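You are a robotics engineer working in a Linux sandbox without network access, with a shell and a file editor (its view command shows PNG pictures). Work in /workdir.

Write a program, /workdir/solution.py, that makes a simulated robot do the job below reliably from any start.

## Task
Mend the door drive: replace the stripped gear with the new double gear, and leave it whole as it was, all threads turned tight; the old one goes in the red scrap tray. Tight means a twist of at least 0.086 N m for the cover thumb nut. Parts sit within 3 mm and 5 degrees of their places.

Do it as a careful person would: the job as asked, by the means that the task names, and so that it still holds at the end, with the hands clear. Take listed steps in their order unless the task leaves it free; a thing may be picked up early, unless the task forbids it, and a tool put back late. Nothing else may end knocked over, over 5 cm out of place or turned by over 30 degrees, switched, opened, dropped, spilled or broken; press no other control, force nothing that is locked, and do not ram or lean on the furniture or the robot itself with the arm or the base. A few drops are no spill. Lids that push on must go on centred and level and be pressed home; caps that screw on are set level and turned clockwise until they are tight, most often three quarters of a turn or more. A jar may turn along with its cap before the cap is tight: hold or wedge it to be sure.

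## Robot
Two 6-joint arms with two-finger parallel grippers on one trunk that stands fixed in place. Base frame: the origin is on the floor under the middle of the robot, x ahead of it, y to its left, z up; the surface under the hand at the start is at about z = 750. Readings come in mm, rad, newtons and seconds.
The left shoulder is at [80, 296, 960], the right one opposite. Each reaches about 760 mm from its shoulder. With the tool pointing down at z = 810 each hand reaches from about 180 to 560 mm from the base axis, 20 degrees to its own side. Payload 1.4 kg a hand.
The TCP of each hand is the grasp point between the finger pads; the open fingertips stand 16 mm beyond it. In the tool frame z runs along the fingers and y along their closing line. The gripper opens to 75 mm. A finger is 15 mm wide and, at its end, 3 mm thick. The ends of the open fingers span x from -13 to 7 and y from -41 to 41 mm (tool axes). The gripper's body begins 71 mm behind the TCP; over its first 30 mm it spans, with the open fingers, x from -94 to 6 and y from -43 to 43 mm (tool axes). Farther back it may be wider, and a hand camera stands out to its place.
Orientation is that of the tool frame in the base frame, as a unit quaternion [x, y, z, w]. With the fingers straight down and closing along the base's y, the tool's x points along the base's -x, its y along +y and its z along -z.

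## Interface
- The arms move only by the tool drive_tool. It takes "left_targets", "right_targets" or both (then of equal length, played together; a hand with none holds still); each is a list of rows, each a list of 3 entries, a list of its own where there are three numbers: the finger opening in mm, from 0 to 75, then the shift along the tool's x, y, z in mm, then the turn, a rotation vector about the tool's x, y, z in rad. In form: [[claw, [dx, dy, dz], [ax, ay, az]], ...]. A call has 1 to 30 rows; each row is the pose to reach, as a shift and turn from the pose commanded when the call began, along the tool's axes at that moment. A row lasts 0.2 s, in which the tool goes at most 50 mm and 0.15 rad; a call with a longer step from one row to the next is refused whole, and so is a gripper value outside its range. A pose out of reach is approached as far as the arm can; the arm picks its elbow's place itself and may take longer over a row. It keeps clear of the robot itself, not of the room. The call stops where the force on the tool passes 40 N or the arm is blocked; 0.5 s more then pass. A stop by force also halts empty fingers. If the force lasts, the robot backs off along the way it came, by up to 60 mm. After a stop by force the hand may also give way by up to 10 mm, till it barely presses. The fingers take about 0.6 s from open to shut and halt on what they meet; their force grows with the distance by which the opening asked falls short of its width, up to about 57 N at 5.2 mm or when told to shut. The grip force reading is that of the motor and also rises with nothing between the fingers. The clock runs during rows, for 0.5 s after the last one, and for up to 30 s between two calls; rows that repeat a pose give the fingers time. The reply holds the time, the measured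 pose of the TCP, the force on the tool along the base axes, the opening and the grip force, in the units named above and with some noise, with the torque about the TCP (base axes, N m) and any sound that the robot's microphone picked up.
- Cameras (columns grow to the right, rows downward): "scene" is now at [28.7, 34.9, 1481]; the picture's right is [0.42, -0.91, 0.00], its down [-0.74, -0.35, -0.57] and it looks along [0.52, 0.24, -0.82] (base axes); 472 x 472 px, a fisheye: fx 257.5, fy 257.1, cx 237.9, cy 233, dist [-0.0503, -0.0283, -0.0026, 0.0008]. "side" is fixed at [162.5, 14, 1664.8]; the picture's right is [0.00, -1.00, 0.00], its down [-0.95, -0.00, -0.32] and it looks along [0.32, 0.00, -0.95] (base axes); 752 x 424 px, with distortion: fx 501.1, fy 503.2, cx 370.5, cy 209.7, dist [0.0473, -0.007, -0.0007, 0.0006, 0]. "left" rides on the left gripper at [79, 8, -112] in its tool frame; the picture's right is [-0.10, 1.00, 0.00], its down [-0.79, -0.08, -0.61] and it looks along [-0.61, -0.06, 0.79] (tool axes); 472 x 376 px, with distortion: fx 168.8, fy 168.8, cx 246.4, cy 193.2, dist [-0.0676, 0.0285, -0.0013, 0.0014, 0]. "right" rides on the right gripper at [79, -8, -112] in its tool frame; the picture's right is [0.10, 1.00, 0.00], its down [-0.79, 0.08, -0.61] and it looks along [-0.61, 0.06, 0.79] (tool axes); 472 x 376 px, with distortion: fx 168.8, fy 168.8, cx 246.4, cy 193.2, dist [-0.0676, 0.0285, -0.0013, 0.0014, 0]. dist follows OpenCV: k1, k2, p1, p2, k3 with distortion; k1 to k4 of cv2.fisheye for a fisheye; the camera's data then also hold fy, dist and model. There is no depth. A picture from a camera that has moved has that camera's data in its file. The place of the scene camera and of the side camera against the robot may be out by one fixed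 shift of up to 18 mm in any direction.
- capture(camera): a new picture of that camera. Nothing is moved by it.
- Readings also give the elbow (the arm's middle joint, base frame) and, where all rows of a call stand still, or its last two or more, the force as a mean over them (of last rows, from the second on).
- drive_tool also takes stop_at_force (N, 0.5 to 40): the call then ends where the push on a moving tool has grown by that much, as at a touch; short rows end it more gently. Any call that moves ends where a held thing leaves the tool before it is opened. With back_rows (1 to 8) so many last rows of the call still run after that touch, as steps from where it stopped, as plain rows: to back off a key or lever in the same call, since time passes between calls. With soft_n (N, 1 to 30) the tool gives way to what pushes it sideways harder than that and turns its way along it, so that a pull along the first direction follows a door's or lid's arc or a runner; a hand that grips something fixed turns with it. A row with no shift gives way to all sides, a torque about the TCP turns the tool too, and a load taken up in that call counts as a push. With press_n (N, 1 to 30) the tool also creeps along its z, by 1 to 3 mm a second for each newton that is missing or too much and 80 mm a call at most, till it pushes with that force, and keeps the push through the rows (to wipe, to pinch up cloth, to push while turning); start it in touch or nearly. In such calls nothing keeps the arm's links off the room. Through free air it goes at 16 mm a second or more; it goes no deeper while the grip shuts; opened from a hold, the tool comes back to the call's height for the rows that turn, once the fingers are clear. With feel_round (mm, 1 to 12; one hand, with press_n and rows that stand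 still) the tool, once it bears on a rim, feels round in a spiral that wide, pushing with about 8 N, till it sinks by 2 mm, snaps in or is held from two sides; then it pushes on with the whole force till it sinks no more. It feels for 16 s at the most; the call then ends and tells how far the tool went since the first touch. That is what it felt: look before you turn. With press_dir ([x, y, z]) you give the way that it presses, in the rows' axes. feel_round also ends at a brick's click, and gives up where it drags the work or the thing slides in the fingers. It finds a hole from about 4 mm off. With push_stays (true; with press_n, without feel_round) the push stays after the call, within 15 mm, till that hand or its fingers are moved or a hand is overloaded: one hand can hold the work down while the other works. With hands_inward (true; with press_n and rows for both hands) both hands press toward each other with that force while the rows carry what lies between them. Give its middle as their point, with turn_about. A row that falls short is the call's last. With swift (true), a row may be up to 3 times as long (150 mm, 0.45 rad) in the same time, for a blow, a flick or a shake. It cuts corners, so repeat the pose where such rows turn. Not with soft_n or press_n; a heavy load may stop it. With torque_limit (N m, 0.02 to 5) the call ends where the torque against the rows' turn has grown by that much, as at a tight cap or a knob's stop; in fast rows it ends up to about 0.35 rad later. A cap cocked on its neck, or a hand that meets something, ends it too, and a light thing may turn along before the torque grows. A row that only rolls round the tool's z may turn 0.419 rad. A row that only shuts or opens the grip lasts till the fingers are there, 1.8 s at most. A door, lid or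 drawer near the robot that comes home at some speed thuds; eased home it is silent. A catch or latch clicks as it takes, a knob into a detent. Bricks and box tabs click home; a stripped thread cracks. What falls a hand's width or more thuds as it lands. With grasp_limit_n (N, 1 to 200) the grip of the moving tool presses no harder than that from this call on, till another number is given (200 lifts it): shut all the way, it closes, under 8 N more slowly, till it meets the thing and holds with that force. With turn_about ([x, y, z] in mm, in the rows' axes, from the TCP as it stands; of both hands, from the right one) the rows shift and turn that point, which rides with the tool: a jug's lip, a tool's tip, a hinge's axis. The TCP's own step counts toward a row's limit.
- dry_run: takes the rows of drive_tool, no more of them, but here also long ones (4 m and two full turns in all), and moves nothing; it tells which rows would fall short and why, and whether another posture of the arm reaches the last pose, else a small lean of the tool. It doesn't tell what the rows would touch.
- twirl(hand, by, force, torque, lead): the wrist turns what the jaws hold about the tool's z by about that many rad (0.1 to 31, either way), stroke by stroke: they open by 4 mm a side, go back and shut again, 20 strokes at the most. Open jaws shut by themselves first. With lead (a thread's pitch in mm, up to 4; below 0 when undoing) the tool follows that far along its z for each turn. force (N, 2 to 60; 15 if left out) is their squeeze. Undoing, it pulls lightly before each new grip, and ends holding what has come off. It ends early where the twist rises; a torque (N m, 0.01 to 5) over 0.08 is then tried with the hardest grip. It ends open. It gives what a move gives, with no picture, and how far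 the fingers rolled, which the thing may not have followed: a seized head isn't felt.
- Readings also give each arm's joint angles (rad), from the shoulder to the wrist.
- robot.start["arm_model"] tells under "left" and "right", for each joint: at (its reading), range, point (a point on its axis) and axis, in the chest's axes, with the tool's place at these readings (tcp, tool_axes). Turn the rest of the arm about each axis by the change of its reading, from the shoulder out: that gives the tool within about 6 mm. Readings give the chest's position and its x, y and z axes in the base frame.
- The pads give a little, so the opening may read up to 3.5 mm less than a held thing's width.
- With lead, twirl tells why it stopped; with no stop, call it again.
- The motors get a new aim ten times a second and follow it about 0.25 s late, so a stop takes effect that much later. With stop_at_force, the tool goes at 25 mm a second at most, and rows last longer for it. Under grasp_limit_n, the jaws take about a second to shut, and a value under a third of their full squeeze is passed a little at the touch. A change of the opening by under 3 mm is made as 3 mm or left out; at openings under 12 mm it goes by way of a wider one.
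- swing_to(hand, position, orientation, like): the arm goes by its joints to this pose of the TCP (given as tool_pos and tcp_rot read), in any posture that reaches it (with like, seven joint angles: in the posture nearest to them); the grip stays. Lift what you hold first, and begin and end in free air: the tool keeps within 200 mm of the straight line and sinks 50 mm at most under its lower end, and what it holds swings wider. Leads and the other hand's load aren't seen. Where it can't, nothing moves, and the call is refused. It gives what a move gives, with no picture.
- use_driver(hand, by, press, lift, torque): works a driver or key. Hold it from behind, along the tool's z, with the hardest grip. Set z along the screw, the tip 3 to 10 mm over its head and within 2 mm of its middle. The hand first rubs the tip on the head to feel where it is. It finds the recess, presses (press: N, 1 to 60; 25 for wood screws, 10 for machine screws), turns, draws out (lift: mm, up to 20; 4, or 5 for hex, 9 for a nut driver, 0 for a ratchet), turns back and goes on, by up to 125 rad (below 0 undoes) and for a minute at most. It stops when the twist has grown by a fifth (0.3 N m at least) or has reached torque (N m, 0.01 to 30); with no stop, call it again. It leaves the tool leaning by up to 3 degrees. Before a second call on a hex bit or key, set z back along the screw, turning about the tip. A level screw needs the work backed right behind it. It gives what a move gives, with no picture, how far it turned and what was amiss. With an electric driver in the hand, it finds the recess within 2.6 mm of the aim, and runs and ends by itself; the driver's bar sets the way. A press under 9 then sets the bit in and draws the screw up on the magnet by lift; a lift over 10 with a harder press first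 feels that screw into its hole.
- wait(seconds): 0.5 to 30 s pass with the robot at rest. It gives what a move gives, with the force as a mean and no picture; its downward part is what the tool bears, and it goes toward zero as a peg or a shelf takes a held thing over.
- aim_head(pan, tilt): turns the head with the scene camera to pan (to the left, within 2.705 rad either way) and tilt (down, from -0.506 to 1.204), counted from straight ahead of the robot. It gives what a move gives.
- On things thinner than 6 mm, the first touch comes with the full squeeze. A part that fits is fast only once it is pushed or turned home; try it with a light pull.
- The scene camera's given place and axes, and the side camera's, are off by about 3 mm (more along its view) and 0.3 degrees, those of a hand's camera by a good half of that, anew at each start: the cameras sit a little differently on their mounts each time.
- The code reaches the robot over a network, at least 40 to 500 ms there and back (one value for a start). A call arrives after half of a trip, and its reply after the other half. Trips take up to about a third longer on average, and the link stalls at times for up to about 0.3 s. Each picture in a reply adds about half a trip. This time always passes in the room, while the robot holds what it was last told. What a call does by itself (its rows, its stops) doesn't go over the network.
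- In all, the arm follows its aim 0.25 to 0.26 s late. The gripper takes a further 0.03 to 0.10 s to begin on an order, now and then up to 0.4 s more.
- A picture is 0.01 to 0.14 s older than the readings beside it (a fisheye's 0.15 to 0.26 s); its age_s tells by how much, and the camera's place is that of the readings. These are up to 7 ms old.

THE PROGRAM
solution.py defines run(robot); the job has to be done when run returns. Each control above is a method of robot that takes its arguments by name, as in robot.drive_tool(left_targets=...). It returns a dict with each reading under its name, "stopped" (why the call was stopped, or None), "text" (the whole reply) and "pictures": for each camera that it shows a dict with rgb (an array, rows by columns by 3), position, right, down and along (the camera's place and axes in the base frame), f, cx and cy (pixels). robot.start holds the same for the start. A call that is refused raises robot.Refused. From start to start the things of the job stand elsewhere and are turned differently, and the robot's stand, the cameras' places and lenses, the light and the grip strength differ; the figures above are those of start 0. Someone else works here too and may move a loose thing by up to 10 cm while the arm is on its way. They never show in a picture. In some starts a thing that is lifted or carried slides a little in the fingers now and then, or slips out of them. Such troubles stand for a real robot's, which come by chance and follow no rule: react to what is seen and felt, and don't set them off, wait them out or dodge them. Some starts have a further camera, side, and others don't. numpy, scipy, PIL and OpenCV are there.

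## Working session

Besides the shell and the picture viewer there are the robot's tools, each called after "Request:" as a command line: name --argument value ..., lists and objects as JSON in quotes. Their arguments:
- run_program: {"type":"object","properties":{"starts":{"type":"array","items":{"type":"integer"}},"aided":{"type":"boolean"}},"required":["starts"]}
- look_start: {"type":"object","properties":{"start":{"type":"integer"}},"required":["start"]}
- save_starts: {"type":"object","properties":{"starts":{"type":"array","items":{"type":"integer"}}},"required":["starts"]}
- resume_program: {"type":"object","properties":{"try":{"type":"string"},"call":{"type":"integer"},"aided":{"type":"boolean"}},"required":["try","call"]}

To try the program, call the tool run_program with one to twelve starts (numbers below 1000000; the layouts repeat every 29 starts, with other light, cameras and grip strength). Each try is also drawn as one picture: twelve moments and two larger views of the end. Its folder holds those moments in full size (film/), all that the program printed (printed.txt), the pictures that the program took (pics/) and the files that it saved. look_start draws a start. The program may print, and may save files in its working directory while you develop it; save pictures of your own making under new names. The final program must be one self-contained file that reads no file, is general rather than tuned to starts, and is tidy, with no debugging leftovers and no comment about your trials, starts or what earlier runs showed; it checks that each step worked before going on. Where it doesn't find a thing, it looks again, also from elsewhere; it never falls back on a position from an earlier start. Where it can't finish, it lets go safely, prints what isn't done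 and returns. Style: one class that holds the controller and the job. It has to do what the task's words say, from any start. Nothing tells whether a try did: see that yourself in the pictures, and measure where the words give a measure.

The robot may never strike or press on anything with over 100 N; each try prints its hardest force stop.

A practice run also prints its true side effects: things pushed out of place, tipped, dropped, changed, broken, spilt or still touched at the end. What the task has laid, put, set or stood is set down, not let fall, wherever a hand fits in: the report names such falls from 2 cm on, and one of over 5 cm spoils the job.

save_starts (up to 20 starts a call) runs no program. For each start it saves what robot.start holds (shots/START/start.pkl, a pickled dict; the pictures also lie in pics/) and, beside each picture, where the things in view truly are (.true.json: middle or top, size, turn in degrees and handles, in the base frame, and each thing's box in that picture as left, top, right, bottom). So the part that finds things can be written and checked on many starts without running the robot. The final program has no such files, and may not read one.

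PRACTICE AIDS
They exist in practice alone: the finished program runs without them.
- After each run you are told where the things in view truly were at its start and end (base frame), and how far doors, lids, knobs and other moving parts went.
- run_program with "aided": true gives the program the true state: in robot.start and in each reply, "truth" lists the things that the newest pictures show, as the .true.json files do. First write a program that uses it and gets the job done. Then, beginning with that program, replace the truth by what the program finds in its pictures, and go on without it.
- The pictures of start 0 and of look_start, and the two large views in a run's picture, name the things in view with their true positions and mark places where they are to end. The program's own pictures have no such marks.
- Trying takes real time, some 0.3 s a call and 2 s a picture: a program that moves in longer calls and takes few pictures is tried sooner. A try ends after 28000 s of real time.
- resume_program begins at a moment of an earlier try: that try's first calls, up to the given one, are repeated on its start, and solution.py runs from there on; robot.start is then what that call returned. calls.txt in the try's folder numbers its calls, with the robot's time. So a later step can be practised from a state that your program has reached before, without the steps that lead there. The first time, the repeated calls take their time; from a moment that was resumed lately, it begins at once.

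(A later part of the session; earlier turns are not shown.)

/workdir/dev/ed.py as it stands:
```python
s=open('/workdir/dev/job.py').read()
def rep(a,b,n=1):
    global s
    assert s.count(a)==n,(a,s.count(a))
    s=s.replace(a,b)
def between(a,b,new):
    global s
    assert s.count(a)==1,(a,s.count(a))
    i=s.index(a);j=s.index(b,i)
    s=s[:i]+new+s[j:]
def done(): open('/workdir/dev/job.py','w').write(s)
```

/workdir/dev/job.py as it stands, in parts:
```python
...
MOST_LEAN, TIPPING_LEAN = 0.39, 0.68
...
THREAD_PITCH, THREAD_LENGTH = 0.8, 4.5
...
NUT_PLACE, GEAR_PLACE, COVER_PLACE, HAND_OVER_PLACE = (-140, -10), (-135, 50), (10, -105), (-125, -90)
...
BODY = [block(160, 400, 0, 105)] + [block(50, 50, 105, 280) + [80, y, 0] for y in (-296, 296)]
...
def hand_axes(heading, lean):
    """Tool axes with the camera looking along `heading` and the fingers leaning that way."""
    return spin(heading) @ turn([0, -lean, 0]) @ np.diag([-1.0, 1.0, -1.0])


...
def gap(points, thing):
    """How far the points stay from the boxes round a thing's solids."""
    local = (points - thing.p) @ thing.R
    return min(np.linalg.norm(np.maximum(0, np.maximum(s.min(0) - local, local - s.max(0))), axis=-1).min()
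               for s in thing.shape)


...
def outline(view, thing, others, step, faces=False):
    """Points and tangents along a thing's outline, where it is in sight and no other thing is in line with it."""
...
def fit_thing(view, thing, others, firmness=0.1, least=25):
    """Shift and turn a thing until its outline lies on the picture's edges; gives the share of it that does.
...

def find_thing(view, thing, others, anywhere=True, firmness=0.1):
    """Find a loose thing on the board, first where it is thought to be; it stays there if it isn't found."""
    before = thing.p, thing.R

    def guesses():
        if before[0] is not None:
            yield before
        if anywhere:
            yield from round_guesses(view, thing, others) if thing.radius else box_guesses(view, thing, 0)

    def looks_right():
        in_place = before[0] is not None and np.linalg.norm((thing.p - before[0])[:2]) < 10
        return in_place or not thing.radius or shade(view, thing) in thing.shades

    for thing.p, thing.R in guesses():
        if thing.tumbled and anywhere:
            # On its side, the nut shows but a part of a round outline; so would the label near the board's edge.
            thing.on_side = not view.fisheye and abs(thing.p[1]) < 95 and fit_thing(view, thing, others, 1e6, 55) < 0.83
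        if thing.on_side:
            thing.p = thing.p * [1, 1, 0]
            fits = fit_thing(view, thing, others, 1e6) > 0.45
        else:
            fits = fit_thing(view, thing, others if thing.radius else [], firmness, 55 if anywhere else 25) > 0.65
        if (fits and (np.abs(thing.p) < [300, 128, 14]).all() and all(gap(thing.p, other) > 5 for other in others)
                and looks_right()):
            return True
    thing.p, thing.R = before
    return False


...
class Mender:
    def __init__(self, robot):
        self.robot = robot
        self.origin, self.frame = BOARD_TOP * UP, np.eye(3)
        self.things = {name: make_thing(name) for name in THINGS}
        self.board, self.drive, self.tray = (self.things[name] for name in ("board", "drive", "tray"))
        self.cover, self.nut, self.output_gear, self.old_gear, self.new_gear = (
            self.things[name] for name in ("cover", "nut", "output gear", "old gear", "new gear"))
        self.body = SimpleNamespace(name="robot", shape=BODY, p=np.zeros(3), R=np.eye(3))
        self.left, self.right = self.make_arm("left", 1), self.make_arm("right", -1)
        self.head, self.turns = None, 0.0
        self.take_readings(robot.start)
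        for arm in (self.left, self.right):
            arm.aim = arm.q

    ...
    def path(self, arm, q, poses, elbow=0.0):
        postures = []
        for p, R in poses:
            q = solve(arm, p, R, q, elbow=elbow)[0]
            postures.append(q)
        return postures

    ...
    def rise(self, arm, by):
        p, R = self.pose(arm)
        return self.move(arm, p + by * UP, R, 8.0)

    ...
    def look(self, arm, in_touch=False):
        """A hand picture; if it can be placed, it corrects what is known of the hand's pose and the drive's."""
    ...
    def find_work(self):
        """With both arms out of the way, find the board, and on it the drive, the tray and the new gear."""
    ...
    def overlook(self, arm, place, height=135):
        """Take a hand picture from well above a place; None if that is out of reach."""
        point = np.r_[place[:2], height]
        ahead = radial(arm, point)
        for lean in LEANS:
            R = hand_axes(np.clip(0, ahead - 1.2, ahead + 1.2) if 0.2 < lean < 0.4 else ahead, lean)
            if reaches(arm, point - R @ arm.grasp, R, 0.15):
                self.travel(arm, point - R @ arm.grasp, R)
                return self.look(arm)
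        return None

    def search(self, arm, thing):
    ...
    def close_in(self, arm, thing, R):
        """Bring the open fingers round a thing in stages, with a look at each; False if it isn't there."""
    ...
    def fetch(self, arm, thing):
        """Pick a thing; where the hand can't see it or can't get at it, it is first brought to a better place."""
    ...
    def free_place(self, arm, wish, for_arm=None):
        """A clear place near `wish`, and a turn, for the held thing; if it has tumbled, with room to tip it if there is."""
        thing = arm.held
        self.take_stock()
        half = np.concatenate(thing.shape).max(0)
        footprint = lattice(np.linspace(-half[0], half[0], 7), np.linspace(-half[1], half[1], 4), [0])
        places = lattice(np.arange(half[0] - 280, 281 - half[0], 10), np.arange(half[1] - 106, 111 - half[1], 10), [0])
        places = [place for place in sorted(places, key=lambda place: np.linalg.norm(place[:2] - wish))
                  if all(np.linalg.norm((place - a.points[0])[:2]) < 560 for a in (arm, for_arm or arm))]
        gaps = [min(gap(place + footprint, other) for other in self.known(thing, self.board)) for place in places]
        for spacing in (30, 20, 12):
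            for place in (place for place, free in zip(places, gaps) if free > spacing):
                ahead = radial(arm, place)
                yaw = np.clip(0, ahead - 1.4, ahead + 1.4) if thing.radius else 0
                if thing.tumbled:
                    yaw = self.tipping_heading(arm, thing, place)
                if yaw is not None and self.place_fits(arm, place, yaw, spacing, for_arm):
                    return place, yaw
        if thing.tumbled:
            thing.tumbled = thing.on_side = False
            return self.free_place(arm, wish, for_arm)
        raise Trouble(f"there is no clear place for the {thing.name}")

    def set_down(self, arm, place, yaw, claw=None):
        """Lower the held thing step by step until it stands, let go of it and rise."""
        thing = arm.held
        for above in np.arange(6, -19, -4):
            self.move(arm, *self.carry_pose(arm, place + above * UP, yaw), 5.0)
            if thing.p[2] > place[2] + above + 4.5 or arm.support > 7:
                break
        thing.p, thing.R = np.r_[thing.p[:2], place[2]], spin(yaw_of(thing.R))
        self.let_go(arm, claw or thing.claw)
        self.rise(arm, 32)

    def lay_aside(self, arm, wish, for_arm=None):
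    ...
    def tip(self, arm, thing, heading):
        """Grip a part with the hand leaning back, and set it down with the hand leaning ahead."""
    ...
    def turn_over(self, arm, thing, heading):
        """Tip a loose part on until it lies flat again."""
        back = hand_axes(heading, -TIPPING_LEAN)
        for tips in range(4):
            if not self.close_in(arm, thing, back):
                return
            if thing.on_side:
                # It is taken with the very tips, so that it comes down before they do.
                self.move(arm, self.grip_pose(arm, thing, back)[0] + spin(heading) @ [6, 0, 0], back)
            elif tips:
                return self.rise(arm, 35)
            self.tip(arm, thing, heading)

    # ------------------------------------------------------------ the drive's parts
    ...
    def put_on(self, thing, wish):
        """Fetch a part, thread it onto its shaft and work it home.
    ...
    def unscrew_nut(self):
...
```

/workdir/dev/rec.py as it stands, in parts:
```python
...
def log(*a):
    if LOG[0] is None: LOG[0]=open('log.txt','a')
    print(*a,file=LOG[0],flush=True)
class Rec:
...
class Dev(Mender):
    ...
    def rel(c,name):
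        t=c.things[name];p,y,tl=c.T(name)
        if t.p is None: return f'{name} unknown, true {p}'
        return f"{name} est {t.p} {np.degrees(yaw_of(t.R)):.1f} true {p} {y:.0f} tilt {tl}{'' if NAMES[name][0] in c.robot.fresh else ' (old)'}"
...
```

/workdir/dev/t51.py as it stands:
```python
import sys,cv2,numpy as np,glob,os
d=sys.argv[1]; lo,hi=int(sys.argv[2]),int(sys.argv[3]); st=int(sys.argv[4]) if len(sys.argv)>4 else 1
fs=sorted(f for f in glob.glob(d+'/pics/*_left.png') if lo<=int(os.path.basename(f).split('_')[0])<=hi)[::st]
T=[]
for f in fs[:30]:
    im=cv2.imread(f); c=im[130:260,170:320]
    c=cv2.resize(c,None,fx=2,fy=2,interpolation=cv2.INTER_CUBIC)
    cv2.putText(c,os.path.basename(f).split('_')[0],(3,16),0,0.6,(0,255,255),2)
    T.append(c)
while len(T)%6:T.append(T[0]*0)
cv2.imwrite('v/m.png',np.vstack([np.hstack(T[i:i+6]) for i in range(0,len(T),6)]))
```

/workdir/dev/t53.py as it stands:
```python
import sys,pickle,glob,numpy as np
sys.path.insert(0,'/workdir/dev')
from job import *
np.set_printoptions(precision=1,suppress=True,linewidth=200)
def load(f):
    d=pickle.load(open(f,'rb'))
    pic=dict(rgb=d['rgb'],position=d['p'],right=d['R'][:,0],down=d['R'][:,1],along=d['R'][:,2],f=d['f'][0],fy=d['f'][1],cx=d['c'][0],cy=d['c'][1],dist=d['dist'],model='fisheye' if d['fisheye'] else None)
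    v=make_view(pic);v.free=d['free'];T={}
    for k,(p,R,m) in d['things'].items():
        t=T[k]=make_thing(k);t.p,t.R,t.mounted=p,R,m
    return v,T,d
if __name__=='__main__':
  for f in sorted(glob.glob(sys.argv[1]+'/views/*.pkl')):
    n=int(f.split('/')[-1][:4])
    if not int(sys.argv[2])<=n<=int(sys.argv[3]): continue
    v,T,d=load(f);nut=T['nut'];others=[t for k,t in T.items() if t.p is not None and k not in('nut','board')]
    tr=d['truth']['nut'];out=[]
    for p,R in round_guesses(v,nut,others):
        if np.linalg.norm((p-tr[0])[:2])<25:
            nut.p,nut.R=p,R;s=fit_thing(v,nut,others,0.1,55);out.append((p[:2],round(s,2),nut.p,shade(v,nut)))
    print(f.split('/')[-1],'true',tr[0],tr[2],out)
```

```bash
cd /workdir; cut -c1-200 runs/034_start264/log.txt | sed -n 4,30p;  python dev/t51.py runs/034_start264 160 232
```

```text
    spot True  nut est [-167.3   23.2    0. ] 1.3 true [-169.    26.    -0.5] -144 tilt 0 
135 286s close_in G [-162.9   21.7   35.8] h 1.91 surp [ 4.1 -2.1  0.6] sh 0.97 0.94  op 37.9 | nut est [-167.3   23.2    0. ] 1.3 true [-169.    26.    -0.5] -144 tilt 0 | D [-3.5 10.7] 0.3 [-7. 14.]
    spot False  nut est [-167.3   23.2    0. ] 1.3 true [-169.    26.    -0.5] -144 tilt 0 
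    spot True  nut est [-168.4   25.1   -0. ] 1.3 true [-169.    26.    -0.5] -144 tilt 0 
141 306s overlook G [-166.    23.8   98.9] h 0.14 surp [ 2.4 -1.  -0.3] sh 0.85 0.78  op 37.9 | nut est [-168.4   25.1   -0. ] 1.3 true [-169.    26.    -0.5] -144 tilt 0 | D [-3.6 11. ] 0.3 [-7. 14.]
    spot True  nut est [-169.4   22.     1.5] 1.3 true [-169.    26.    -0.5] -144 tilt 0 
143 312s close_in G [-169.1   19.5   34.4] h 2.14 surp [ 0.7 -0.3 -0.1] sh 0.96 0.95  op 37.9 | nut est [-169.4   22.     1.5] 1.3 true [-169.    26.    -0.5] -144 tilt 0 | D [-3.7 10.9] 0.4 [-7. 14.]
    spot False  nut est [-169.4   22.     1.5] 1.3 true [-169.    26.    -0.5] -144 tilt 0 
    spot True  nut est [-168.5   25.2   -0. ] 1.3 true [-169.    26.    -0.5] -144 tilt 0 
149 331s overlook G [-168.3   23.6  100.1] h 0.14 surp [ 1.3 -1.5  0.8] sh 0.82 0.76  op 37.9 | nut est [-168.5   25.2   -0. ] 1.3 true [-169.    26.    -0.5] -144 tilt 0 | D [-3.7 11.1] 0.4 [-7. 14.]
    spot True  nut est [-169.    21.6    1.3] 1.3 true [-169.    26.    -0.5] -144 tilt 0 
151 337s close_in G [-169.9   19.6   33.2] h 2.15 surp [ 0.2 -0.1 -0.1] sh 0.99 0.98  op 37.9 | nut est [-169.    21.6    1.3] 1.3 true [-169.    26.    -0.5] -144 tilt 0 | D [-3.7 11.1] 0.5 [-7. 14.]
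    spot False SIDE nut est [-169.    21.6    1.3] 1.3 true [-169.    26.    -0.5] -144 tilt 0 
    spot True  nut est [-168.7   25.3   -0. ] 1.3 true [-169.    26.    -0.5] -144 tilt 0 
156 356s overlook G [-168.1   23.4   99.2] h 0.14 surp [ 0.9 -1.6  0.7] sh 0.79 0.69  op 37.9 | nut est [-168.7   25.3   -0. ] 1.3 true [-169.    26.    -0.5] -144 tilt 0 | D [-3.7 11.3] 0.4 [-7. 14.]
    spot True  nut est [-169.3   21.3    1.6] 1.3 true [-169.    26.    -0.5] -144 tilt 0 
158 362s close_in G [-169.7   19.4   33.8] h 2.14 surp [ 0.2 -0.2 -0.2] sh 0.96 0.93  op 37.9 | nut est [-169.3   21.3    1.6] 1.3 true [-169.    26.    -0.5] -144 tilt 0 | D [-3.7 11.2] 0.5 [-7. 14.]
    spot False SIDE nut est [-169.3   21.3    1.6] 1.3 true [-169.    26.    -0.5] -144 tilt 0 
    spot True  nut est [-168.4   25.3   -0. ] 1.3 true [-169.    26.    -0.5] -144 tilt 0 
164 381s overlook G [-168.8   24.2   99.2] h 0.14 surp [ 0.5 -0.8  0.4] sh 0.79 0.71  op 37.9 | nut est [-168.4   25.3   -0. ] 1.3 true [-169.    26.    -0.5] -144 tilt 0 | D [-3.7 11.4] 0.5 [-7. 14.]
    spot True  nut est [-169.2   21.4    1.4] 1.3 true [-169.    26.    -0.5] -144 tilt 0 
166 387s close_in G [-169.7   19.6   33.6] h 2.14 surp [ 0.2 -0.2 -0.2] sh 1.00 1.00  op 37.9 | nut est [-169.2   21.4    1.4] 1.3 true [-169.    26.    -0.5] -144 tilt 0 | D [-3.8 11.3] 0.5 [-7. 14.]
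    spot False SIDE nut est [-169.2   21.4    1.4] 1.3 true [-169.    26.    -0.5] -144 tilt 0 
    spot True  nut est [-168.6   25.2   -0. ] 1.3 true [-169.    26.    -0.5] -144 tilt 0 
172 406s overlook G [-168.8   24.2   99.2] h 0.14 surp [ 0.4 -1.2  0.6] sh 0.82 0.77  op 37.9 | nut est [-168.6   25.2   -0. ] 1.3 true [-169.    26.    -0.5] -144 tilt 0 | D [-3.8 11.5] 0.5 [-7. 14.]
    spot True  nut est [-169.    21.1    1.1] 1.3 true [-169.    26.    -0.5] -144 tilt 0 
174 413s close_in G [-169.3   20.5   35.5] h 2.14 surp [-0.1 -0.   0.1] sh 1.00 1.00  op 37.9 | nut est [-169.    21.1    1.1] 1.3 true [-169.    26.    -0.5] -144 tilt 0 | D [-3.8 11.4] 0.6 [-7. 14.]
```

View /workdir/v/m.png

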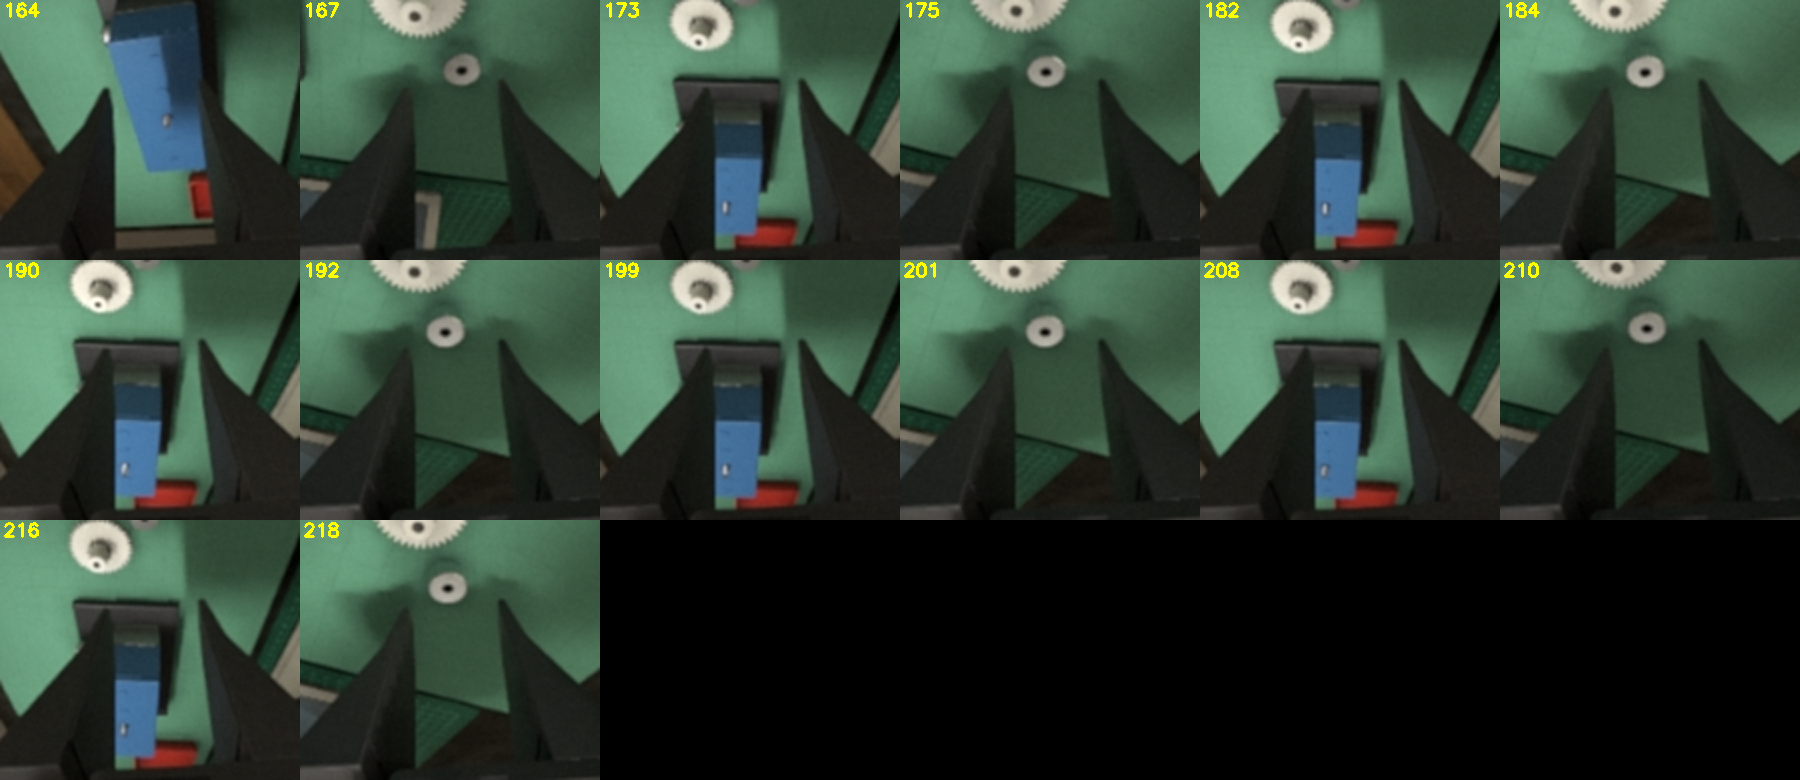

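```bash
cd /workdir/dev; head -3 ../runs/034_start264/log.txt | cut -c1-150; cat > t59.py <<'E'
from t53 import *
for n in ('0135','0143','0151'):
    v,T,d=load(f'/workdir/runs/034_start264/views/{n}_close_in.pkl');nut=T['nut'];others=[t for k,t in T.items() if t.p is not None and k not in('nut','board')]
    p0=nut.p
    print(n,'gear',T['new gear'].p,d['truth']['new gear'][0],'edges',len(outline(v,nut,others,1.5,True)),len(outline(v,nut,[],1.5,True)))
    print('  ',fit_thing(v,nut,others,0.1,55),nut.p,[(o.name,round(gap(nut.p,o),1)) for o in others if gap(nut.p,o)<20])
E
python t59.py
```

```text
    spot True  tray est [205.   65.8  -0. ] -1.2 true [205.  62.   0.] 0 tilt 0 
    spot True  new gear est [-141.8   -2.6   -0. ] -0.0 true [-142.    -3.    -0.5] 28 tilt 0 
133 279s overlook G [-82.8  11.7 131.2] h -0.06 surp [-14.8  -5.6  -2.5] sh 0.92 0.88  op 37.9 | nut unknown, true [-169.    26.    -0.5] | D [-3.5 10
0135 gear [-141.8   -2.6   -0. ] [-142.    -3.    -0.5] edges 41 41
   1.0 [-166.9   21.     3.2] [('new gear', np.float64(4.7))]
0143 gear [-141.8   -2.6   -0. ] [-142.    -3.    -0.5] edges 42 42
   1.0 [-165.7   19.5    5.3] [('new gear', np.float64(2.9))]
0151 gear [-141.8   -2.6   -0. ] [-142.    -3.    -0.5] edges 42 42
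   1.0 [-166.1   19.6    4.9] [('new gear', np.float64(3.3))]
```

```bash
cd /workdir/dev; cat > /tmp/e.py <<'E'
from ed import *
rep("""    def looks_right():
        in_place =""","""    def apart(other):
        return gap(thing.p, other) > 5 or other.radius and np.linalg.norm((thing.p - other.p)[:2]) > other.radius + 3

    def looks_right():
        in_place =""",1)
rep("""        if (fits and (np.abs(thing.p) < [300, 128, 14]).all() and all(gap(thing.p, other) > 5 for other in others)
                and looks_right()):
""","""        if fits and (np.abs(thing.p) < [300, 128, 14]).all() and all(map(apart, others)) and looks_right():
""",1)
rep("""SimpleNamespace(name="robot", shape=BODY, p=np.zeros(3), R=np.eye(3))""","""SimpleNamespace(name="robot", shape=BODY, radius=0, p=np.zeros(3), R=np.eye(3))""",1)
done()
E
PYTHONPATH=. python /tmp/e.py; grep -n "name=\"robot\"\|c.body.name" *.py | cut -c1-120
```

```text
e1.py:18:rep("self.body = SimpleNamespace(shape=BODY,",'self.body = SimpleNamespace(name="robot", shape=BODY,')
job.py:605:        self.body = SimpleNamespace(name="robot", shape=BODY, radius=0, p=np.zeros(3), R=np.eye(3))
rec.py:98:    c=cls.__new__(cls);d=pickle.load(open(fn,'rb'));robot=Rec(robot,n);robot.truth=d.pop('truth')|robot.truth;
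t54.py:9:    d=pickle.load(open(r,'rb'));c=Mender.__new__(Mender);c.__dict__.update(d);c.body.name='robot';c.body.shape=
t55.py:7:    d=pickle.load(open(r,'rb'));c=Mender.__new__(Mender);c.__dict__.update(d);c.body.name='robot';c.body.shape=
```

Request:
resume_program --try "030_start264" --call 126 --aided true

```text
start 264: the program ran to its end; ended at 407 s after 101 calls; force stops 0; side effects: none; picture: runs/035_start264/film.png
truly, at the start (base frame, mm): double gear middle [433.0, 180.0, 770.0], turned -63.0 degrees; drive cover middle [465.0, 40.0, 808.0], turned -90.0 degrees; cover thumb nut middle [465.0, 40.0, 831.0], turned -90.0 degrees; red scrap tray top [497.0, -165.0, 762.0], turned -90.0 degrees; door drive middle [465.0, 40.0, 796.0], turned -90.0 degrees; drive board middle [435.0, 40.0, 754.0], turned -90.0 degrees; scrap tray middle [497.0, -165.0, 767.0], turned -90.0 degrees; drive leaflet middle [690.0, 20.0, 886.0], turned -90.0 degrees
truly, at the end (base frame, mm): double gear middle [433.0, 172.0, 770.0], turned -67.0 degrees; drive cover middle [450.0, 47.0, 808.0], turned -89.0 degrees; cover thumb nut middle [435.0, 200.0, 764.0], turned 109.0 degrees; red scrap tray top [497.0, -165.0, 762.0], turned -90.0 degrees; door drive middle [449.0, 47.0, 796.0], turned -89.0 degrees; drive board middle [435.0, 40.0, 754.0], turned -90.0 degrees; drive leaflet middle [690.0, 20.0, 886.0], turned -90.0 degrees; polish tin lid middle [700.0, 405.0, 766.0], turned -90.0 degrees; polish tin middle [700.0, 405.0, 759.0], turned -90.0 degrees; lamp tester middle [634.0, 520.0, 764.0], turned -90.0 degrees; scrap tray middle [497.0, -165.0, 767.0], turned -90.0 degrees; console screw bag middle [826.0, 237.0,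 755.0]; craft mat middle [800.0, 0.0, 751.0], turned -90.0 degrees
truly, parts that move: battery lid turns from 0 (shut) to 115 (open) degrees: -0 at the start, -0 to -0 on the way, -0 at the end; bit case lid turns from 0 (shut) to 125 (open) degrees: -0 at the start, -0 to -0 on the way, -0 at the end; tweezer leg turns from 0 (shut) to 2 (open) degrees: -0 at the start, -0 to -0 on the way, -0 at the end
nut est [-194.5    4.1   -0. ] 148.8 true [-197.     5.     2.5] 28 tilt 90
nut est [-170.2   -3.7    0. ] 148.8 true [-166.     0.    -0.5] -167 tilt 180
nut unknown, true [-160.     0.    -0.5]
```

```bash
cd /workdir; cut -c1-185 runs/035_start264/log.txt | sed -n '4,200p' | sed 's/ | D .*//; s/surp \[[^]]*\]//'
```

```text
133 281s overlook G [-83.4  18.3 135.4] h -0.06  sh 0.95 0.94  op 38.4 | nut unknown, true [-152.    48.     2.5]
    spot True SIDE nut est [-152.8   46.9   -0. ] 1.3 true [-152.    48.     2.5] -66 tilt 90 
135 286s close_in G [-150.1   44.4   40.7] h 0.91  sh 0.83 0.71  op 38.4 | nut est [-152.8   46.9   -0. ] 1.3 true [-152.    48.     2.5] -66 tilt 90
    spot True SIDE nut est [-152.4   47.2   -0. ] 1.3 true [-152.    48.     2.5] -66 tilt 90 
    spot True SIDE nut est [-152.1   47.6   -0. ] 1.3 true [-152.    48.     2.5] -66 tilt 90 137 close_in G [-151.9   51.1   24.8] op 38.4
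    spot True SIDE nut est [-150.5   46.9   -0. ] 1.3 true [-152.    48.     2.5] -66 tilt 90 139 close_in G [-150.8   50.8   14.1] op 38.4
    spot True SIDE nut est [-149.3   45.8    0. ] 1.3 true [-152.    48.     2.5] -66 tilt 90 141 close_in G [-150.    49.3   12.9] op 38.4
    spot True SIDE nut est [-148.9   46.2   -0. ] 1.3 true [-152.    48.     2.5] -66 tilt 90 143 close_in G [-149.4   48.9   13.1] op 38.4
    squeezed 19.0
    spot True SIDE nut est [-144.9   47.3   -0. ] 52.2 true [-154.    50.     2.5] -69 tilt 90 146 grasp G [-148.6   49.1   14.1] op 19.0
    spot True  tray est [205.5  65.7  -0. ] -1.6 true [205.  62.   0.] 0 tilt 0 
149 306s lay_aside G [-197.6    3.1   37.9] h 2.59  sh 0.94 0.90  op 19.0 | nut est [-198.2    3.5   23.8] 148.5 true [-197.     2.    26.5] 25 tilt 89
    set_down 150 lag 2.9 Fz 0.7 z 8.9
    set_down 151 lag 2.3 Fz 1.5 z 4.3
    set_down 152 lag 2.7 Fz 0.9 z 0.7
    set_down 153 lag 5.2 Fz 4.3 z -0.8
156 316s lay_aside G [-197.6    9.    47.9] h 2.60  sh 0.91 0.93  op 37.9 | nut est [-198.5    6.7    0. ] 148.8 true [-197.     5.     2.5] 28 tilt 90
    spot True SIDE nut est [-194.5    4.1   -0. ] 148.8 true [-197.     5.     2.5] 28 tilt 90 
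=== turn over 2.60 nut est [-194.5    4.1   -0. ] 148.8 true [-197.     5.     2.5] 28 tilt 90
158 320s close_in G [-187.6    6.9   45.4] h 2.61  sh 0.90 0.79  op 37.9 | nut est [-194.5    4.1   -0. ] 148.8 true [-197.     5.     2.5] 28 tilt 90
    spot True SIDE nut est [-197.2    3.3   -0. ] 148.8 true [-197.     5.     2.5] 28 tilt 90 
    spot True SIDE nut est [-196.7    4.3   -0. ] 148.8 true [-197.     5.     2.5] 28 tilt 90 160 close_in G [-196.6    6.3   25.9] op 37.9
    spot True SIDE nut est [-195.1    3.8   -0. ] 148.8 true [-197.     5.     2.5] 28 tilt 90 162 close_in G [-195.6   11.2   12.8] op 37.9
    spot True SIDE nut est [-194.1    2.8   -0. ] 148.8 true [-197.     5.     2.5] 28 tilt 90 164 close_in G [-194.1    6.7   12.1] op 37.9
    spot True SIDE nut est [-194.9    4.1   -0. ] 148.8 true [-197.     5.     2.5] 28 tilt 90 166 close_in G [-193.2    5.2   11.3] op 37.9
  TIP side True nut est [-194.9    4.1   -0. ] 148.8 true [-197.     5.     2.5] 28 tilt 90
    squeezed 0.7
  TIPPED nut est [-194.9    4.1   -0. ] 148.8 true [-191.     7.     2.5] -140 tilt 90
173 339s close_in G [-197.     4.4   36.3] h 2.61  sh 0.79 0.59  op 37.9 | nut est [-194.9    4.1   -0. ] 148.8 true [-191.     7.     2.5] -140 tilt 90
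    spot True SIDE nut est [-191.2    4.6   -0. ] 148.8 true [-191.     7.     2.5] -140 tilt 90 
    spot True SIDE nut est [-191.6    5.2   -0. ] 148.8 true [-191.     7.     2.5] -140 tilt 90 175 close_in G [-190.7    9.3   24.3] op 37.9
    spot True SIDE nut est [-191.9    5.4   -0. ] 148.8 true [-191.     7.     2.5] -140 tilt 90 177 close_in G [-190.2    6.8   10.7] op 37.9
    spot True SIDE nut est [-191.8    4.6   -0. ] 148.8 true [-191.     7.     2.5] -140 tilt 90 179 close_in G [-191.2    9.3   13.2] op 37.9
    spot True SIDE nut est [-193.4    6.2   -0. ] 148.8 true [-191.     7.     2.5] -140 tilt 90 181 close_in G [-191.7    8.4   11.1] op 37.9
  TIP side True nut est [-193.4    6.2   -0. ] 148.8 true [-191.     7.     2.5] -140 tilt 90
    squeezed 0.0
  TIPPED nut est [-193.4    6.2   -0. ] 148.8 true [-186.     9.     2.5] -130 tilt 90
188 357s close_in G [-193.1    7.2   40.5] h 2.60  sh 0.87 0.70  op 37.9 | nut est [-193.4    6.2   -0. ] 148.8 true [-186.     9.     2.5] -130 tilt 90
    spot True SIDE nut est [-185.8    7.7   -0. ] 148.8 true [-186.     9.     2.5] -130 tilt 90 
    spot True SIDE nut est [-186.1    8.4   -0. ] 148.8 true [-186.     9.     2.5] -130 tilt 90 190 close_in G [-187.3    6.6   21.6] op 37.9
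    spot True SIDE nut est [-184.8    7.3   -0. ] 148.8 true [-186.     9.     2.5] -130 tilt 90 192 close_in G [-187.1   12.4   13.4] op 37.9
    spot True SIDE nut est [-185.6    8.5   -0. ] 148.8 true [-186.     9.     2.5] -130 tilt 90 194 close_in G [-186.5    9.4   10. ] op 37.9
  TIP side True nut est [-185.6    8.5   -0. ] 148.8 true [-186.     9.     2.5] -130 tilt 90
    squeezed 0.0
  TIPPED nut est [-185.6    8.5   -0. ] 148.8 true [-170.    -2.    -0.5] -164 tilt 180
200 372s close_in G [-186.8    8.9   38.8] h 2.60  sh 0.89 0.76  op 37.9 | nut est [-185.6    8.5   -0. ] 148.8 true [-170.    -2.    -0.5] -164 tilt 180
    spot True SIDE nut est [-171.8   -2.4    0. ] 148.8 true [-170.    -2.    -0.5] -164 tilt 180 
    spot True SIDE nut est [-170.5   -3.1    0. ] 148.8 true [-170.    -2.    -0.5] -164 tilt 180 202 close_in G [-172.5    0.4   24.9] op 37.9
    spot True SIDE nut est [-170.3   -3.7    0. ] 148.8 true [-170.    -2.    -0.5] -164 tilt 180 204 close_in G [-171.3   -0.7   11. ] op 37.9
    spot True SIDE nut est [-170.3   -3.7    0. ] 148.8 true [-170.    -2.    -0.5] -164 tilt 180 206 close_in G [-171.2   -0.8   11. ] op 37.9
    spot True SIDE nut est [-170.2   -3.7    0. ] 148.8 true [-170.    -2.    -0.5] -164 tilt 180 208 close_in G [-171.1   -0.8   10.9] op 37.9
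  TIP side True nut est [-170.2   -3.7    0. ] 148.8 true [-170.    -2.    -0.5] -164 tilt 180
    squeezed 1.0
  TIPPED nut est [-170.2   -3.7    0. ] 148.8 true [-166.     0.    -0.5] -167 tilt 180
  TURNED side True nut est [-170.2   -3.7    0. ] 148.8 true [-166.     0.    -0.5] -167 tilt 180
=== turn over 2.60 nut est [-170.2   -3.7    0. ] 148.8 true [-166.     0.    -0.5] -167 tilt 180
215 391s close_in G [-172.5    1.1   40.5] h 2.60  sh 0.93 0.87  op 37.9 | nut est [-170.2   -3.7    0. ] 148.8 true [-166.     0.    -0.5] -167 tilt 180
    spot True SIDE nut est [-167.4   -0.3    0. ] 148.8 true [-166.     0.    -0.5] -167 tilt 180 
    spot True SIDE nut est [-167.1   -0.2    0. ] 148.8 true [-166.     0.    -0.5] -167 tilt 180 217 close_in G [-169.2    5.3   24.3] op 37.9
    spot True SIDE nut est [-166.8   -0.3    0. ] 148.8 true [-166.     0.    -0.5] -167 tilt 180 219 close_in G [-167.4    0.8   11.6] op 37.9
    spot True SIDE nut est [-166.9   -0.6    0. ] 148.8 true [-166.     0.    -0.5] -167 tilt 180 221 close_in G [-167.5    0.4   11. ] op 37.9
  TIP side True nut est [-166.9   -0.6    0. ] 148.8 true [-166.     0.    -0.5] -167 tilt 180
    squeezed 0.0
  TIPPED nut est [-166.9   -0.6    0. ] 148.8 true [-160.     0.    -0.5] -161 tilt 180
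227 406s close_in G [-167.7    1.4   39.8] h 2.61  sh 0.89 0.83  op 38.2 | nut est [-166.9   -0.6    0. ] 148.8 true [-160.     0.    -0.5] -161 tilt 180
    spot False  nut est [-166.9   -0.6    0. ] 148.8 true [-160.     0.    -0.5] -161 tilt 180 
  TURNED side False nut unknown, true [-160.     0.    -0.5]
```

```bash
cd /workdir/dev; cat > t60.py <<'E'
from t53 import *
for run in ('035_start264','033_start264','032_start264','034_start264'):
  out=[]
  for f in sorted(glob.glob('/workdir/runs/'+run+'/views/*.pkl')):
    if not f.endswith(('close_in.pkl','overlook.pkl','lay_aside.pkl')): continue
    v,T,d=load(f);nut=T['nut'];others=[t for k,t in T.items() if t.p is not None and k not in('nut','board')]
    tr=d['truth']['nut']
    if d['held'] or nut.p is None or np.linalg.norm((nut.p-tr[0])[:2])>12: continue
    p=nut.p*[1,1,0];s=[]
    for firm,least in ((1e6,55),(1e6,25),(0.1,25)):
        nut.p=p;s.append('%.2f'%fit_thing(v,nut,others,firm,least))
    out.append(f"{f.split('/')[-1][:4]}:{tr[2]}:"+'/'.join(s))
  print(run,*out)
E
python t60.py | fold -w 200
```

```text
035_start264 0135:90:0.54/0.54/0.56 0137:90:0.52/0.52/0.59 0139:90:0.57/0.57/0.68 0141:90:0.62/0.62/0.64 0143:90:0.64/0.64/0.63 0156:90:0.66/0.66/0.68 0158:90:0.57/0.62/0.62 0160:90:0.57/0.57/0.64 016
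2:90:0.59/0.59/0.64 0164:90:0.56/0.56/0.60 0166:90:0.63/0.63/0.57 0173:90:0.60/0.60/0.64 0175:90:0.60/0.60/0.69 0177:90:0.68/0.68/0.70 0179:90:0.63/0.63/0.60 0181:90:0.80/0.80/0.78 0188:90:0.68/0.68/0
.72 0190:90:0.72/0.72/0.70 0192:90:0.59/0.59/0.62 0194:90:0.63/0.63/0.70 0202:180:0.79/1.00/1.00 0204:180:0.76/0.97/1.00 0206:180:0.74/0.93/1.00 0208:180:0.79/1.00/1.00 0215:180:0.68/1.00/1.00 0217:18
0:0.68/1.00/1.00 0219:180:0.68/1.00/1.00 0221:180:0.68/1.00/1.00 0227:180:0.46/1.00/1.00
033_start264 0136:90:0.63/0.63/0.68 0138:90:0.55/0.55/0.60 0140:90:0.38/0.40/0.55 0142:90:0.57/0.57/0.68 0144:90:0.57/0.57/0.62 0150:90:0.65/0.71/0.73 0152:90:0.67/0.67/0.66 0154:90:0.67/0.67/0.61 015
6:90:0.67/0.67/0.69 0158:90:0.74/0.74/0.74 0164:90:0.63/0.63/0.66 0166:90:0.40/0.40/0.62 0168:90:0.64/0.64/0.71 0170:90:0.64/0.64/0.70 0172:90:0.64/0.64/0.70
032_start264 0139:180:1.00/1.00/1.00 0141:180:1.00/1.00/1.00 0143:180:1.00/1.00/1.00 0145:180:1.00/1.00/1.00 0147:180:1.00/1.00/1.00 0149:180:1.00/1.00/1.00 0162:180:1.00/1.00/1.00 0165:180:1.00/1.00/
1.00 0167:180:1.00/1.00/1.00 0169:180:0.97/0.97/1.00 0171:180:0.90/0.90/1.00
034_start264 0135:0:1.00/1.00/1.00 0141:0:0.93/1.00/1.00 0143:0:1.00/1.00/1.00 0149:0:0.87/1.00/1.00 0151:0:1.00/1.00/1.00 0156:0:0.87/1.00/1.00 0158:0:1.00/1.00/1.00 0164:0:0.87/1.00/1.00 0166:0:1.00
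/1.00/1.00 0172:0:0.87/1.00/1.00 0174:0:1.00/1.00/1.00 0179:0:0.87/1.00/1.00 0181:0:1.00/1.00/1.00
```

```bash
cd /workdir/dev; cat > /tmp/e.py <<'E'
from ed import *
rep("fit_thing(view, thing, others, 1e6, 55) < 0.83","fit_thing(view, thing, others) < 0.87",1)
rep("fit_thing(view, thing, others, 1e6) > 0.45","fit_thing(view, thing, others, 1e6) > 0.4",1)
between("""        back = hand_axes(heading, -TIPPING_LEAN)
""","""            self.tip(arm, thing, heading)
""","""        for tips in range(4):
            if not self.close_in(arm, thing, hand_axes(heading, -TIPPING_LEAN)):
                return
            if tips and not thing.on_side:
                return self.rise(arm, 35)
""")
done()
E
PYTHONPATH=. python /tmp/e.py
```

```text
(no output)
```

Request:
resume_program --try "030_start264" --call 126 --aided true

```text
start 264: the program ran to its end; ended at 460 s after 129 calls; force stops 0; side effects: none; picture: runs/036_start264/film.png
truly, at the start (base frame, mm): double gear middle [433.0, 180.0, 770.0], turned -63.0 degrees; drive cover middle [465.0, 40.0, 808.0], turned -90.0 degrees; cover thumb nut middle [465.0, 40.0, 831.0], turned -90.0 degrees; red scrap tray top [497.0, -165.0, 762.0], turned -90.0 degrees; door drive middle [465.0, 40.0, 796.0], turned -90.0 degrees; drive board middle [435.0, 40.0, 754.0], turned -90.0 degrees; scrap tray middle [497.0, -165.0, 767.0], turned -90.0 degrees; drive leaflet middle [690.0, 20.0, 886.0], turned -90.0 degrees
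truly, at the end (base frame, mm): double gear middle [433.0, 180.0, 770.0], turned -63.0 degrees; drive cover middle [450.0, 47.0, 808.0], turned -89.0 degrees; cover thumb nut middle [453.0, 223.0, 764.0], turned -29.0 degrees; red scrap tray top [497.0, -165.0, 762.0], turned -90.0 degrees; door drive middle [449.0, 47.0, 796.0], turned -89.0 degrees; drive board middle [435.0, 40.0, 754.0], turned -90.0 degrees; polish tin lid middle [700.0, 405.0, 766.0], turned -90.0 degrees; polish tin middle [700.0, 405.0, 759.0], turned -90.0 degrees; drive leaflet middle [690.0, 20.0, 886.0], turned -90.0 degrees; lamp tester middle [634.0, 520.0, 764.0], turned -90.0 degrees; scrap tray middle [497.0, -165.0, 767.0], turned -90.0 degrees; craft mat middle [800.0, 0.0, 751.0], turned -90.0 degrees
truly, parts that move: battery lid turns from 0 (shut) to 115 (open) degrees: -0 at the start, -0 to -0 on the way, -0 at the end; bit case lid turns from 0 (shut) to 125 (open) degrees: -0 at the start, -0 to -0 on the way, -0 at the end; tweezer leg turns from 0 (shut) to 2 (open) degrees: -0 at the start, -0 to -0 on the way, -0 at the end
nut est [-202.4   10.1    0.3] 149.0 true [-206.    11.    -0.5] 27 tilt 180
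nut est [-205.9   22.3    8.7] 149.1 true [-207.    23.    -0.5] 51 tilt 0
nut est [-182.8   16.1    5.2] 149.3 true [-183.    18.    -0.5] 61 tilt 180
```

```bash
cd /workdir; cut -c1-185 runs/036_start264/log.txt | sed -n '4,200p' | sed 's/ | D .*//; s/surp \[[^]]*\]//' | awk '/close_in G/ && /spot/ {l=$0; next} {if(l!="")print l; l=""; print}'
```

```text
133 281s overlook G [-82.8  17.9 135.6] h -0.06  sh 0.96 0.95  op 38.4 | nut unknown, true [-163.    44.    -0.5]
    spot True  nut est [-161.1   42.9    0. ] 1.4 true [-163.    44.    -0.5] 6 tilt 180 
135 286s close_in G [-157.9   40.7   41.6] h 1.11  sh 0.90 0.84  op 38.4 | nut est [-161.1   42.9    0. ] 1.4 true [-163.    44.    -0.5] 6 tilt 180
    spot True  nut est [-163.    38.7    1.7] 1.4 true [-163.    44.    -0.5] 6 tilt 180 
    spot True  nut est [-160.4   37.9    1.5] 1.4 true [-163.    44.    -0.5] 6 tilt 180 143 close_in G [-159.6   39.5   15.6] op 38.4
    squeezed 9.6
149 306s close_in G [-156.4   39.    41.6] h 2.52  sh 0.81 0.97  op 37.7 | nut est [-160.4   37.9    1.5] 1.4 true [-163.    46.    -0.5] 22 tilt 180
    spot True  nut est [-157.4   44.3    1. ] 1.4 true [-163.    46.    -0.5] 22 tilt 180 
    spot True  nut est [-157.5   44.6   -0.2] 1.4 true [-163.    46.    -0.5] 22 tilt 180 157 close_in G [-155.8   46.2   13.3] op 37.7
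    squeezed 16.8
    spot False  nut est [-156.2   46.3   -0.2] 144.4 true [-162.    48.    -0.5] 23 tilt 180 160 grasp G [-156.5   46.5   13.2] op 16.8
    spot True  tray est [205.4  65.8  -0. ] -1.5 true [205.  62.   0.] 0 tilt 0 
163 322s lay_aside G [-203.6    5.3   37.7] h 2.61  sh 0.97 0.90  op 16.8 | nut est [-203.3    5.1   24.3] 149.3 true [-207.     6.    25.5] 27 tilt 180
    set_down 164 lag 2.0 Fz 0.5 z 8.0
    set_down 165 lag 3.1 Fz 0.3 z 5.1
    set_down 166 lag 3.0 Fz 1.6 z 1.0
    set_down 167 lag 5.7 Fz 1.2 z -0.3
170 333s lay_aside G [-201.    13.5   47.1] h 2.61  sh 0.91 0.93  op 37.9 | nut est [-200.    10.3    0. ] 149.0 true [-206.    11.    -0.5] 27 tilt 180
    spot True  nut est [-202.4   10.1    0.3] 149.0 true [-206.    11.    -0.5] 27 tilt 180 
=== turn over 2.60 nut est [-202.4   10.1    0.3] 149.0 true [-206.    11.    -0.5] 27 tilt 180
172 337s close_in G [-196.    13.8   45.6] h 2.61  sh 0.84 0.63  op 37.9 | nut est [-202.4   10.1    0.3] 149.0 true [-206.    11.    -0.5] 27 tilt 180
    spot True  nut est [-206.8   11.3    2.9] 149.0 true [-206.    11.    -0.5] 27 tilt 180 
    spot True  nut est [-206.6   11.5    3.8] 149.0 true [-206.    11.    -0.5] 27 tilt 180 176 close_in G [-205.4   12.1   13.7] op 37.9
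  TIP side False nut est [-206.6   11.5    3.8] 149.0 true [-206.    11.    -0.5] 27 tilt 180
    squeezed 16.1
180 351s tip G [-205.8   11.3   21.2] h 2.61  sh 0.66 0.68  op 16.1 | nut est [-211.2   12.3   12.4] 149.6 true [-214.    15.    12.5] 57 tilt 102
    set_down 181 lag -0.7 Fz 0.3 z 5.3
    set_down 182 lag 3.4 Fz 1.1 z 5.4
    set_down 183 lag 5.6 Fz 4.2 z 3.6
  TIPPED nut est [-205.9   14.6    0. ] 149.1 true [-208.    15.     2.5] 61 tilt 90
187 365s close_in G [-207.    15.    38.3] h 2.60  sh 0.75 0.46  op 38.2 | nut est [-205.9   14.6    0. ] 149.1 true [-208.    15.     2.5] 61 tilt 90
    spot True SIDE nut est [-210.1   15.1   -0. ] 149.1 true [-208.    15.     2.5] 61 tilt 90 
    spot True SIDE nut est [-208.9   14.5   -0. ] 149.1 true [-208.    15.     2.5] 61 tilt 90 193 close_in G [-208.6   15.6   10. ] op 38.2
  TIP side True nut est [-208.9   14.5   -0. ] 149.1 true [-208.    15.     2.5] 61 tilt 90
    squeezed 16.8
197 380s tip G [-206.2   16.2   23.1] h 2.60  sh 0.66 0.59  op 16.8 | nut est [-208.6   15.3   14.8] 149.1 true [-210.    18.    16.5] 62 tilt 14
    set_down 198 lag 5.0 Fz 0.6 z 10.9
  TIPPED nut est [-207.2   19.6   -0. ] 149.1 true [-207.    23.    -0.5] 51 tilt 0
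202 391s close_in G [-208.1   21.4   39.5] h 2.61  sh 0.80 0.62  op 37.9 | nut est [-207.2   19.6   -0. ] 149.1 true [-207.    23.    -0.5] 51 tilt 0
    spot True  nut est [-208.    22.5    7.9] 149.1 true [-207.    23.    -0.5] 51 tilt 0 
    spot True  nut est [-205.9   22.3    8.7] 149.1 true [-207.    23.    -0.5] 51 tilt 0 210 close_in G [-205.6   23.9   19. ] op 37.9
  TURNED side False nut est [-205.9   22.3    8.7] 149.1 true [-207.    23.    -0.5] 51 tilt 0
=== turn over 2.60 nut est [-205.9   22.3    8.7] 149.1 true [-207.    23.    -0.5] 51 tilt 0
213 402s close_in G [-207.7   24.4   48.8] h 2.60  sh 0.74 0.53  op 37.9 | nut est [-205.9   22.3    8.7] 149.1 true [-207.    23.    -0.5] 51 tilt 0
    spot True  nut est [-208.2   22.7   11. ] 149.1 true [-207.    23.    -0.5] 51 tilt 0 
    spot True  nut est [-208.4   22.6   10.2] 149.1 true [-207.    23.    -0.5] 51 tilt 0 221 close_in G [-208.1   24.6   22.1] op 37.9
  TIP side False nut est [-208.4   22.6   10.2] 149.1 true [-207.    23.    -0.5] 51 tilt 0
    squeezed 0.0
  TIPPED nut est [-208.4   22.6   10.2] 149.1 true [-192.    17.     2.5] 66 tilt 90
227 419s close_in G [-208.    24.    50.6] h 2.60  sh 0.79 0.70  op 37.9 | nut est [-208.4   22.6   10.2] 149.1 true [-192.    17.     2.5] 66 tilt 90
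    spot True SIDE nut est [-192.3   15.5   -0. ] 149.1 true [-192.    17.     2.5] 66 tilt 90 
    spot True SIDE nut est [-189.2   15.1   -0. ] 149.1 true [-192.    17.     2.5] 66 tilt 90 235 close_in G [-189.2   15.4   11.7] op 37.9
  TIP side True nut est [-189.2   15.1   -0. ] 149.1 true [-192.    17.     2.5] 66 tilt 90
    squeezed 17.0
240 438s tip G [-189.2   17.5   25.7] h 2.61  sh 0.81 0.97  op 16.8 | nut est [-191.4   17.4   16.1] 149.7 true [-192.    18.    18.5] 61 tilt 166
    set_down 241 lag 5.0 Fz 0.9 z 10.8
  TIPPED nut est [-188.7   18.9   -0. ] 149.3 true [-183.    18.    -0.5] 61 tilt 180
245 449s close_in G [-190.    20.    38.6] h 2.60  sh 0.75 0.55  op 37.9 | nut est [-188.7   18.9   -0. ] 149.3 true [-183.    18.    -0.5] 61 tilt 180
    spot True  nut est [-185.3   16.9    5.3] 149.3 true [-183.    18.    -0.5] 61 tilt 180 
    spot True  nut est [-182.8   16.1    5.2] 149.3 true [-183.    18.    -0.5] 61 tilt 180 253 close_in G [-182.9   17.6   17.8] op 37.9
  TURNED side False nut est [-182.8   16.1    5.2] 149.3 true [-183.    18.    -0.5] 61 tilt 180
```

```bash
cd /workdir/dev; cat > /tmp/e.py <<'E'
from ed import *
between("""        if thing.tumbled and anywhere:
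""","""        if fits and (np.abs""","""        if thing.tumbled:
            fits = tumbled_fits(view, thing, others, anywhere)
        else:
            fits = fit_thing(view, thing, others if thing.radius else [], firmness, 55 if anywhere else 25) > 0.65
""")
rep("""def find_thing(view, thing, others, anywhere=True, firmness=0.1):
""","""def tumbled_fits(view, nut, others, afresh):
    \"\"\"Fit the nut after a fall, when it may lie any way up and its outline tells nothing of its height.

    On its side it shows but a part of a round outline, as the label near the board's edge does too.
    \"\"\"
    if afresh:
        nut.on_side = not view.fisheye and abs(nut.p[1]) < 95 and fit_thing(view, nut, others) < 0.87
    nut.p = nut.p * [1, 1, 0]
    return fit_thing(view, nut, others, 1e6, 55 if afresh else 25) > (0.4 if nut.on_side else 0.65)


def find_thing(view, thing, others, anywhere=True, firmness=0.1):
""",1)
rep("def set_down(self, arm, place, yaw, claw=None):","def set_down(self, arm, place, yaw, claw=None, lag=4.5):",1)
rep("place[2] + above + 4.5 or","place[2] + above + lag or",1)
rep("""        self.look(arm)
        self.set_down(arm, place, heading)
""","""        self.look(arm)
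        self.set_down(arm, place, heading, lag=7)
""",1)
done()
E
PYTHONPATH=. python /tmp/e.py
cat > t61.py <<'E'
from t53 import *
for run in ('036_start264','035_start264','033_start264','034_start264'):
  out=[]
  for f in sorted(glob.glob('/workdir/runs/'+run+'/views/*.pkl')):
    if not f.endswith(('close_in.pkl','overlook.pkl','lay_aside.pkl')): continue
    v,T,d=load(f);nut=T['nut'];others=[t for k,t in T.items() if t.p is not None and k not in('nut','board')]
    tr=d['truth']['nut']
    if d['held'] or nut.p is None or np.linalg.norm((nut.p-tr[0])[:2])>12: continue
    nut.tumbled=True;ok=find_thing(v,nut,others)
    out.append((ok,bool(nut.on_side)==(tr[2]==90),np.linalg.norm((nut.p-tr[0])[:2]),f.split('/')[-1][:4]))
  print(run,len(out),'notfound',[o[3] for o in out if not o[0]],'wrong',[o[3] for o in out if o[0] and not o[1]],'maxerr %.1f'%max(o[2] for o in out if o[0]))
E
python t61.py
cat > ../solution.py <<'E'
import sys,pickle
sys.path.insert(0,'/workdir/dev')
from rec import *
def run(robot):
    c=Dev(Rec(robot));c.target='nut';a=c.left;n=c.nut
    try:
        c.find_work();c.unscrew_nut();log('===== test')
        n.tumbled=True
        c.fetch(a,n);h=c.lay_aside(a,NUT_PLACE,a)
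        if n.tumbled: c.turn_over(a,n,h)
        print(c.robot.n,c.rel('nut'));log('===== put on')
        n.rise=THREAD_LENGTH;c.put_on(n,NUT_PLACE);c.look(a);print(c.robot.n,c.rel('nut'))
    except Exception: print(traceback.format_exc()[-400:])
E
cp job.py snap/job_037.py
```

```text
036_start264 37 notfound [] wrong [] maxerr 6.9
035_start264 29 notfound ['0227'] wrong [] maxerr 3.6
033_start264 15 notfound ['0140'] wrong [] maxerr 4.2
034_start264 13 notfound [] wrong [] maxerr 4.9
```

```bash
cd /workdir/dev; (nice -n 19 timeout 2400 python fuzz.py 0 12 > /tmp/fuzz37.txt 2>&1 &) ; echo started
```

```text
started
```

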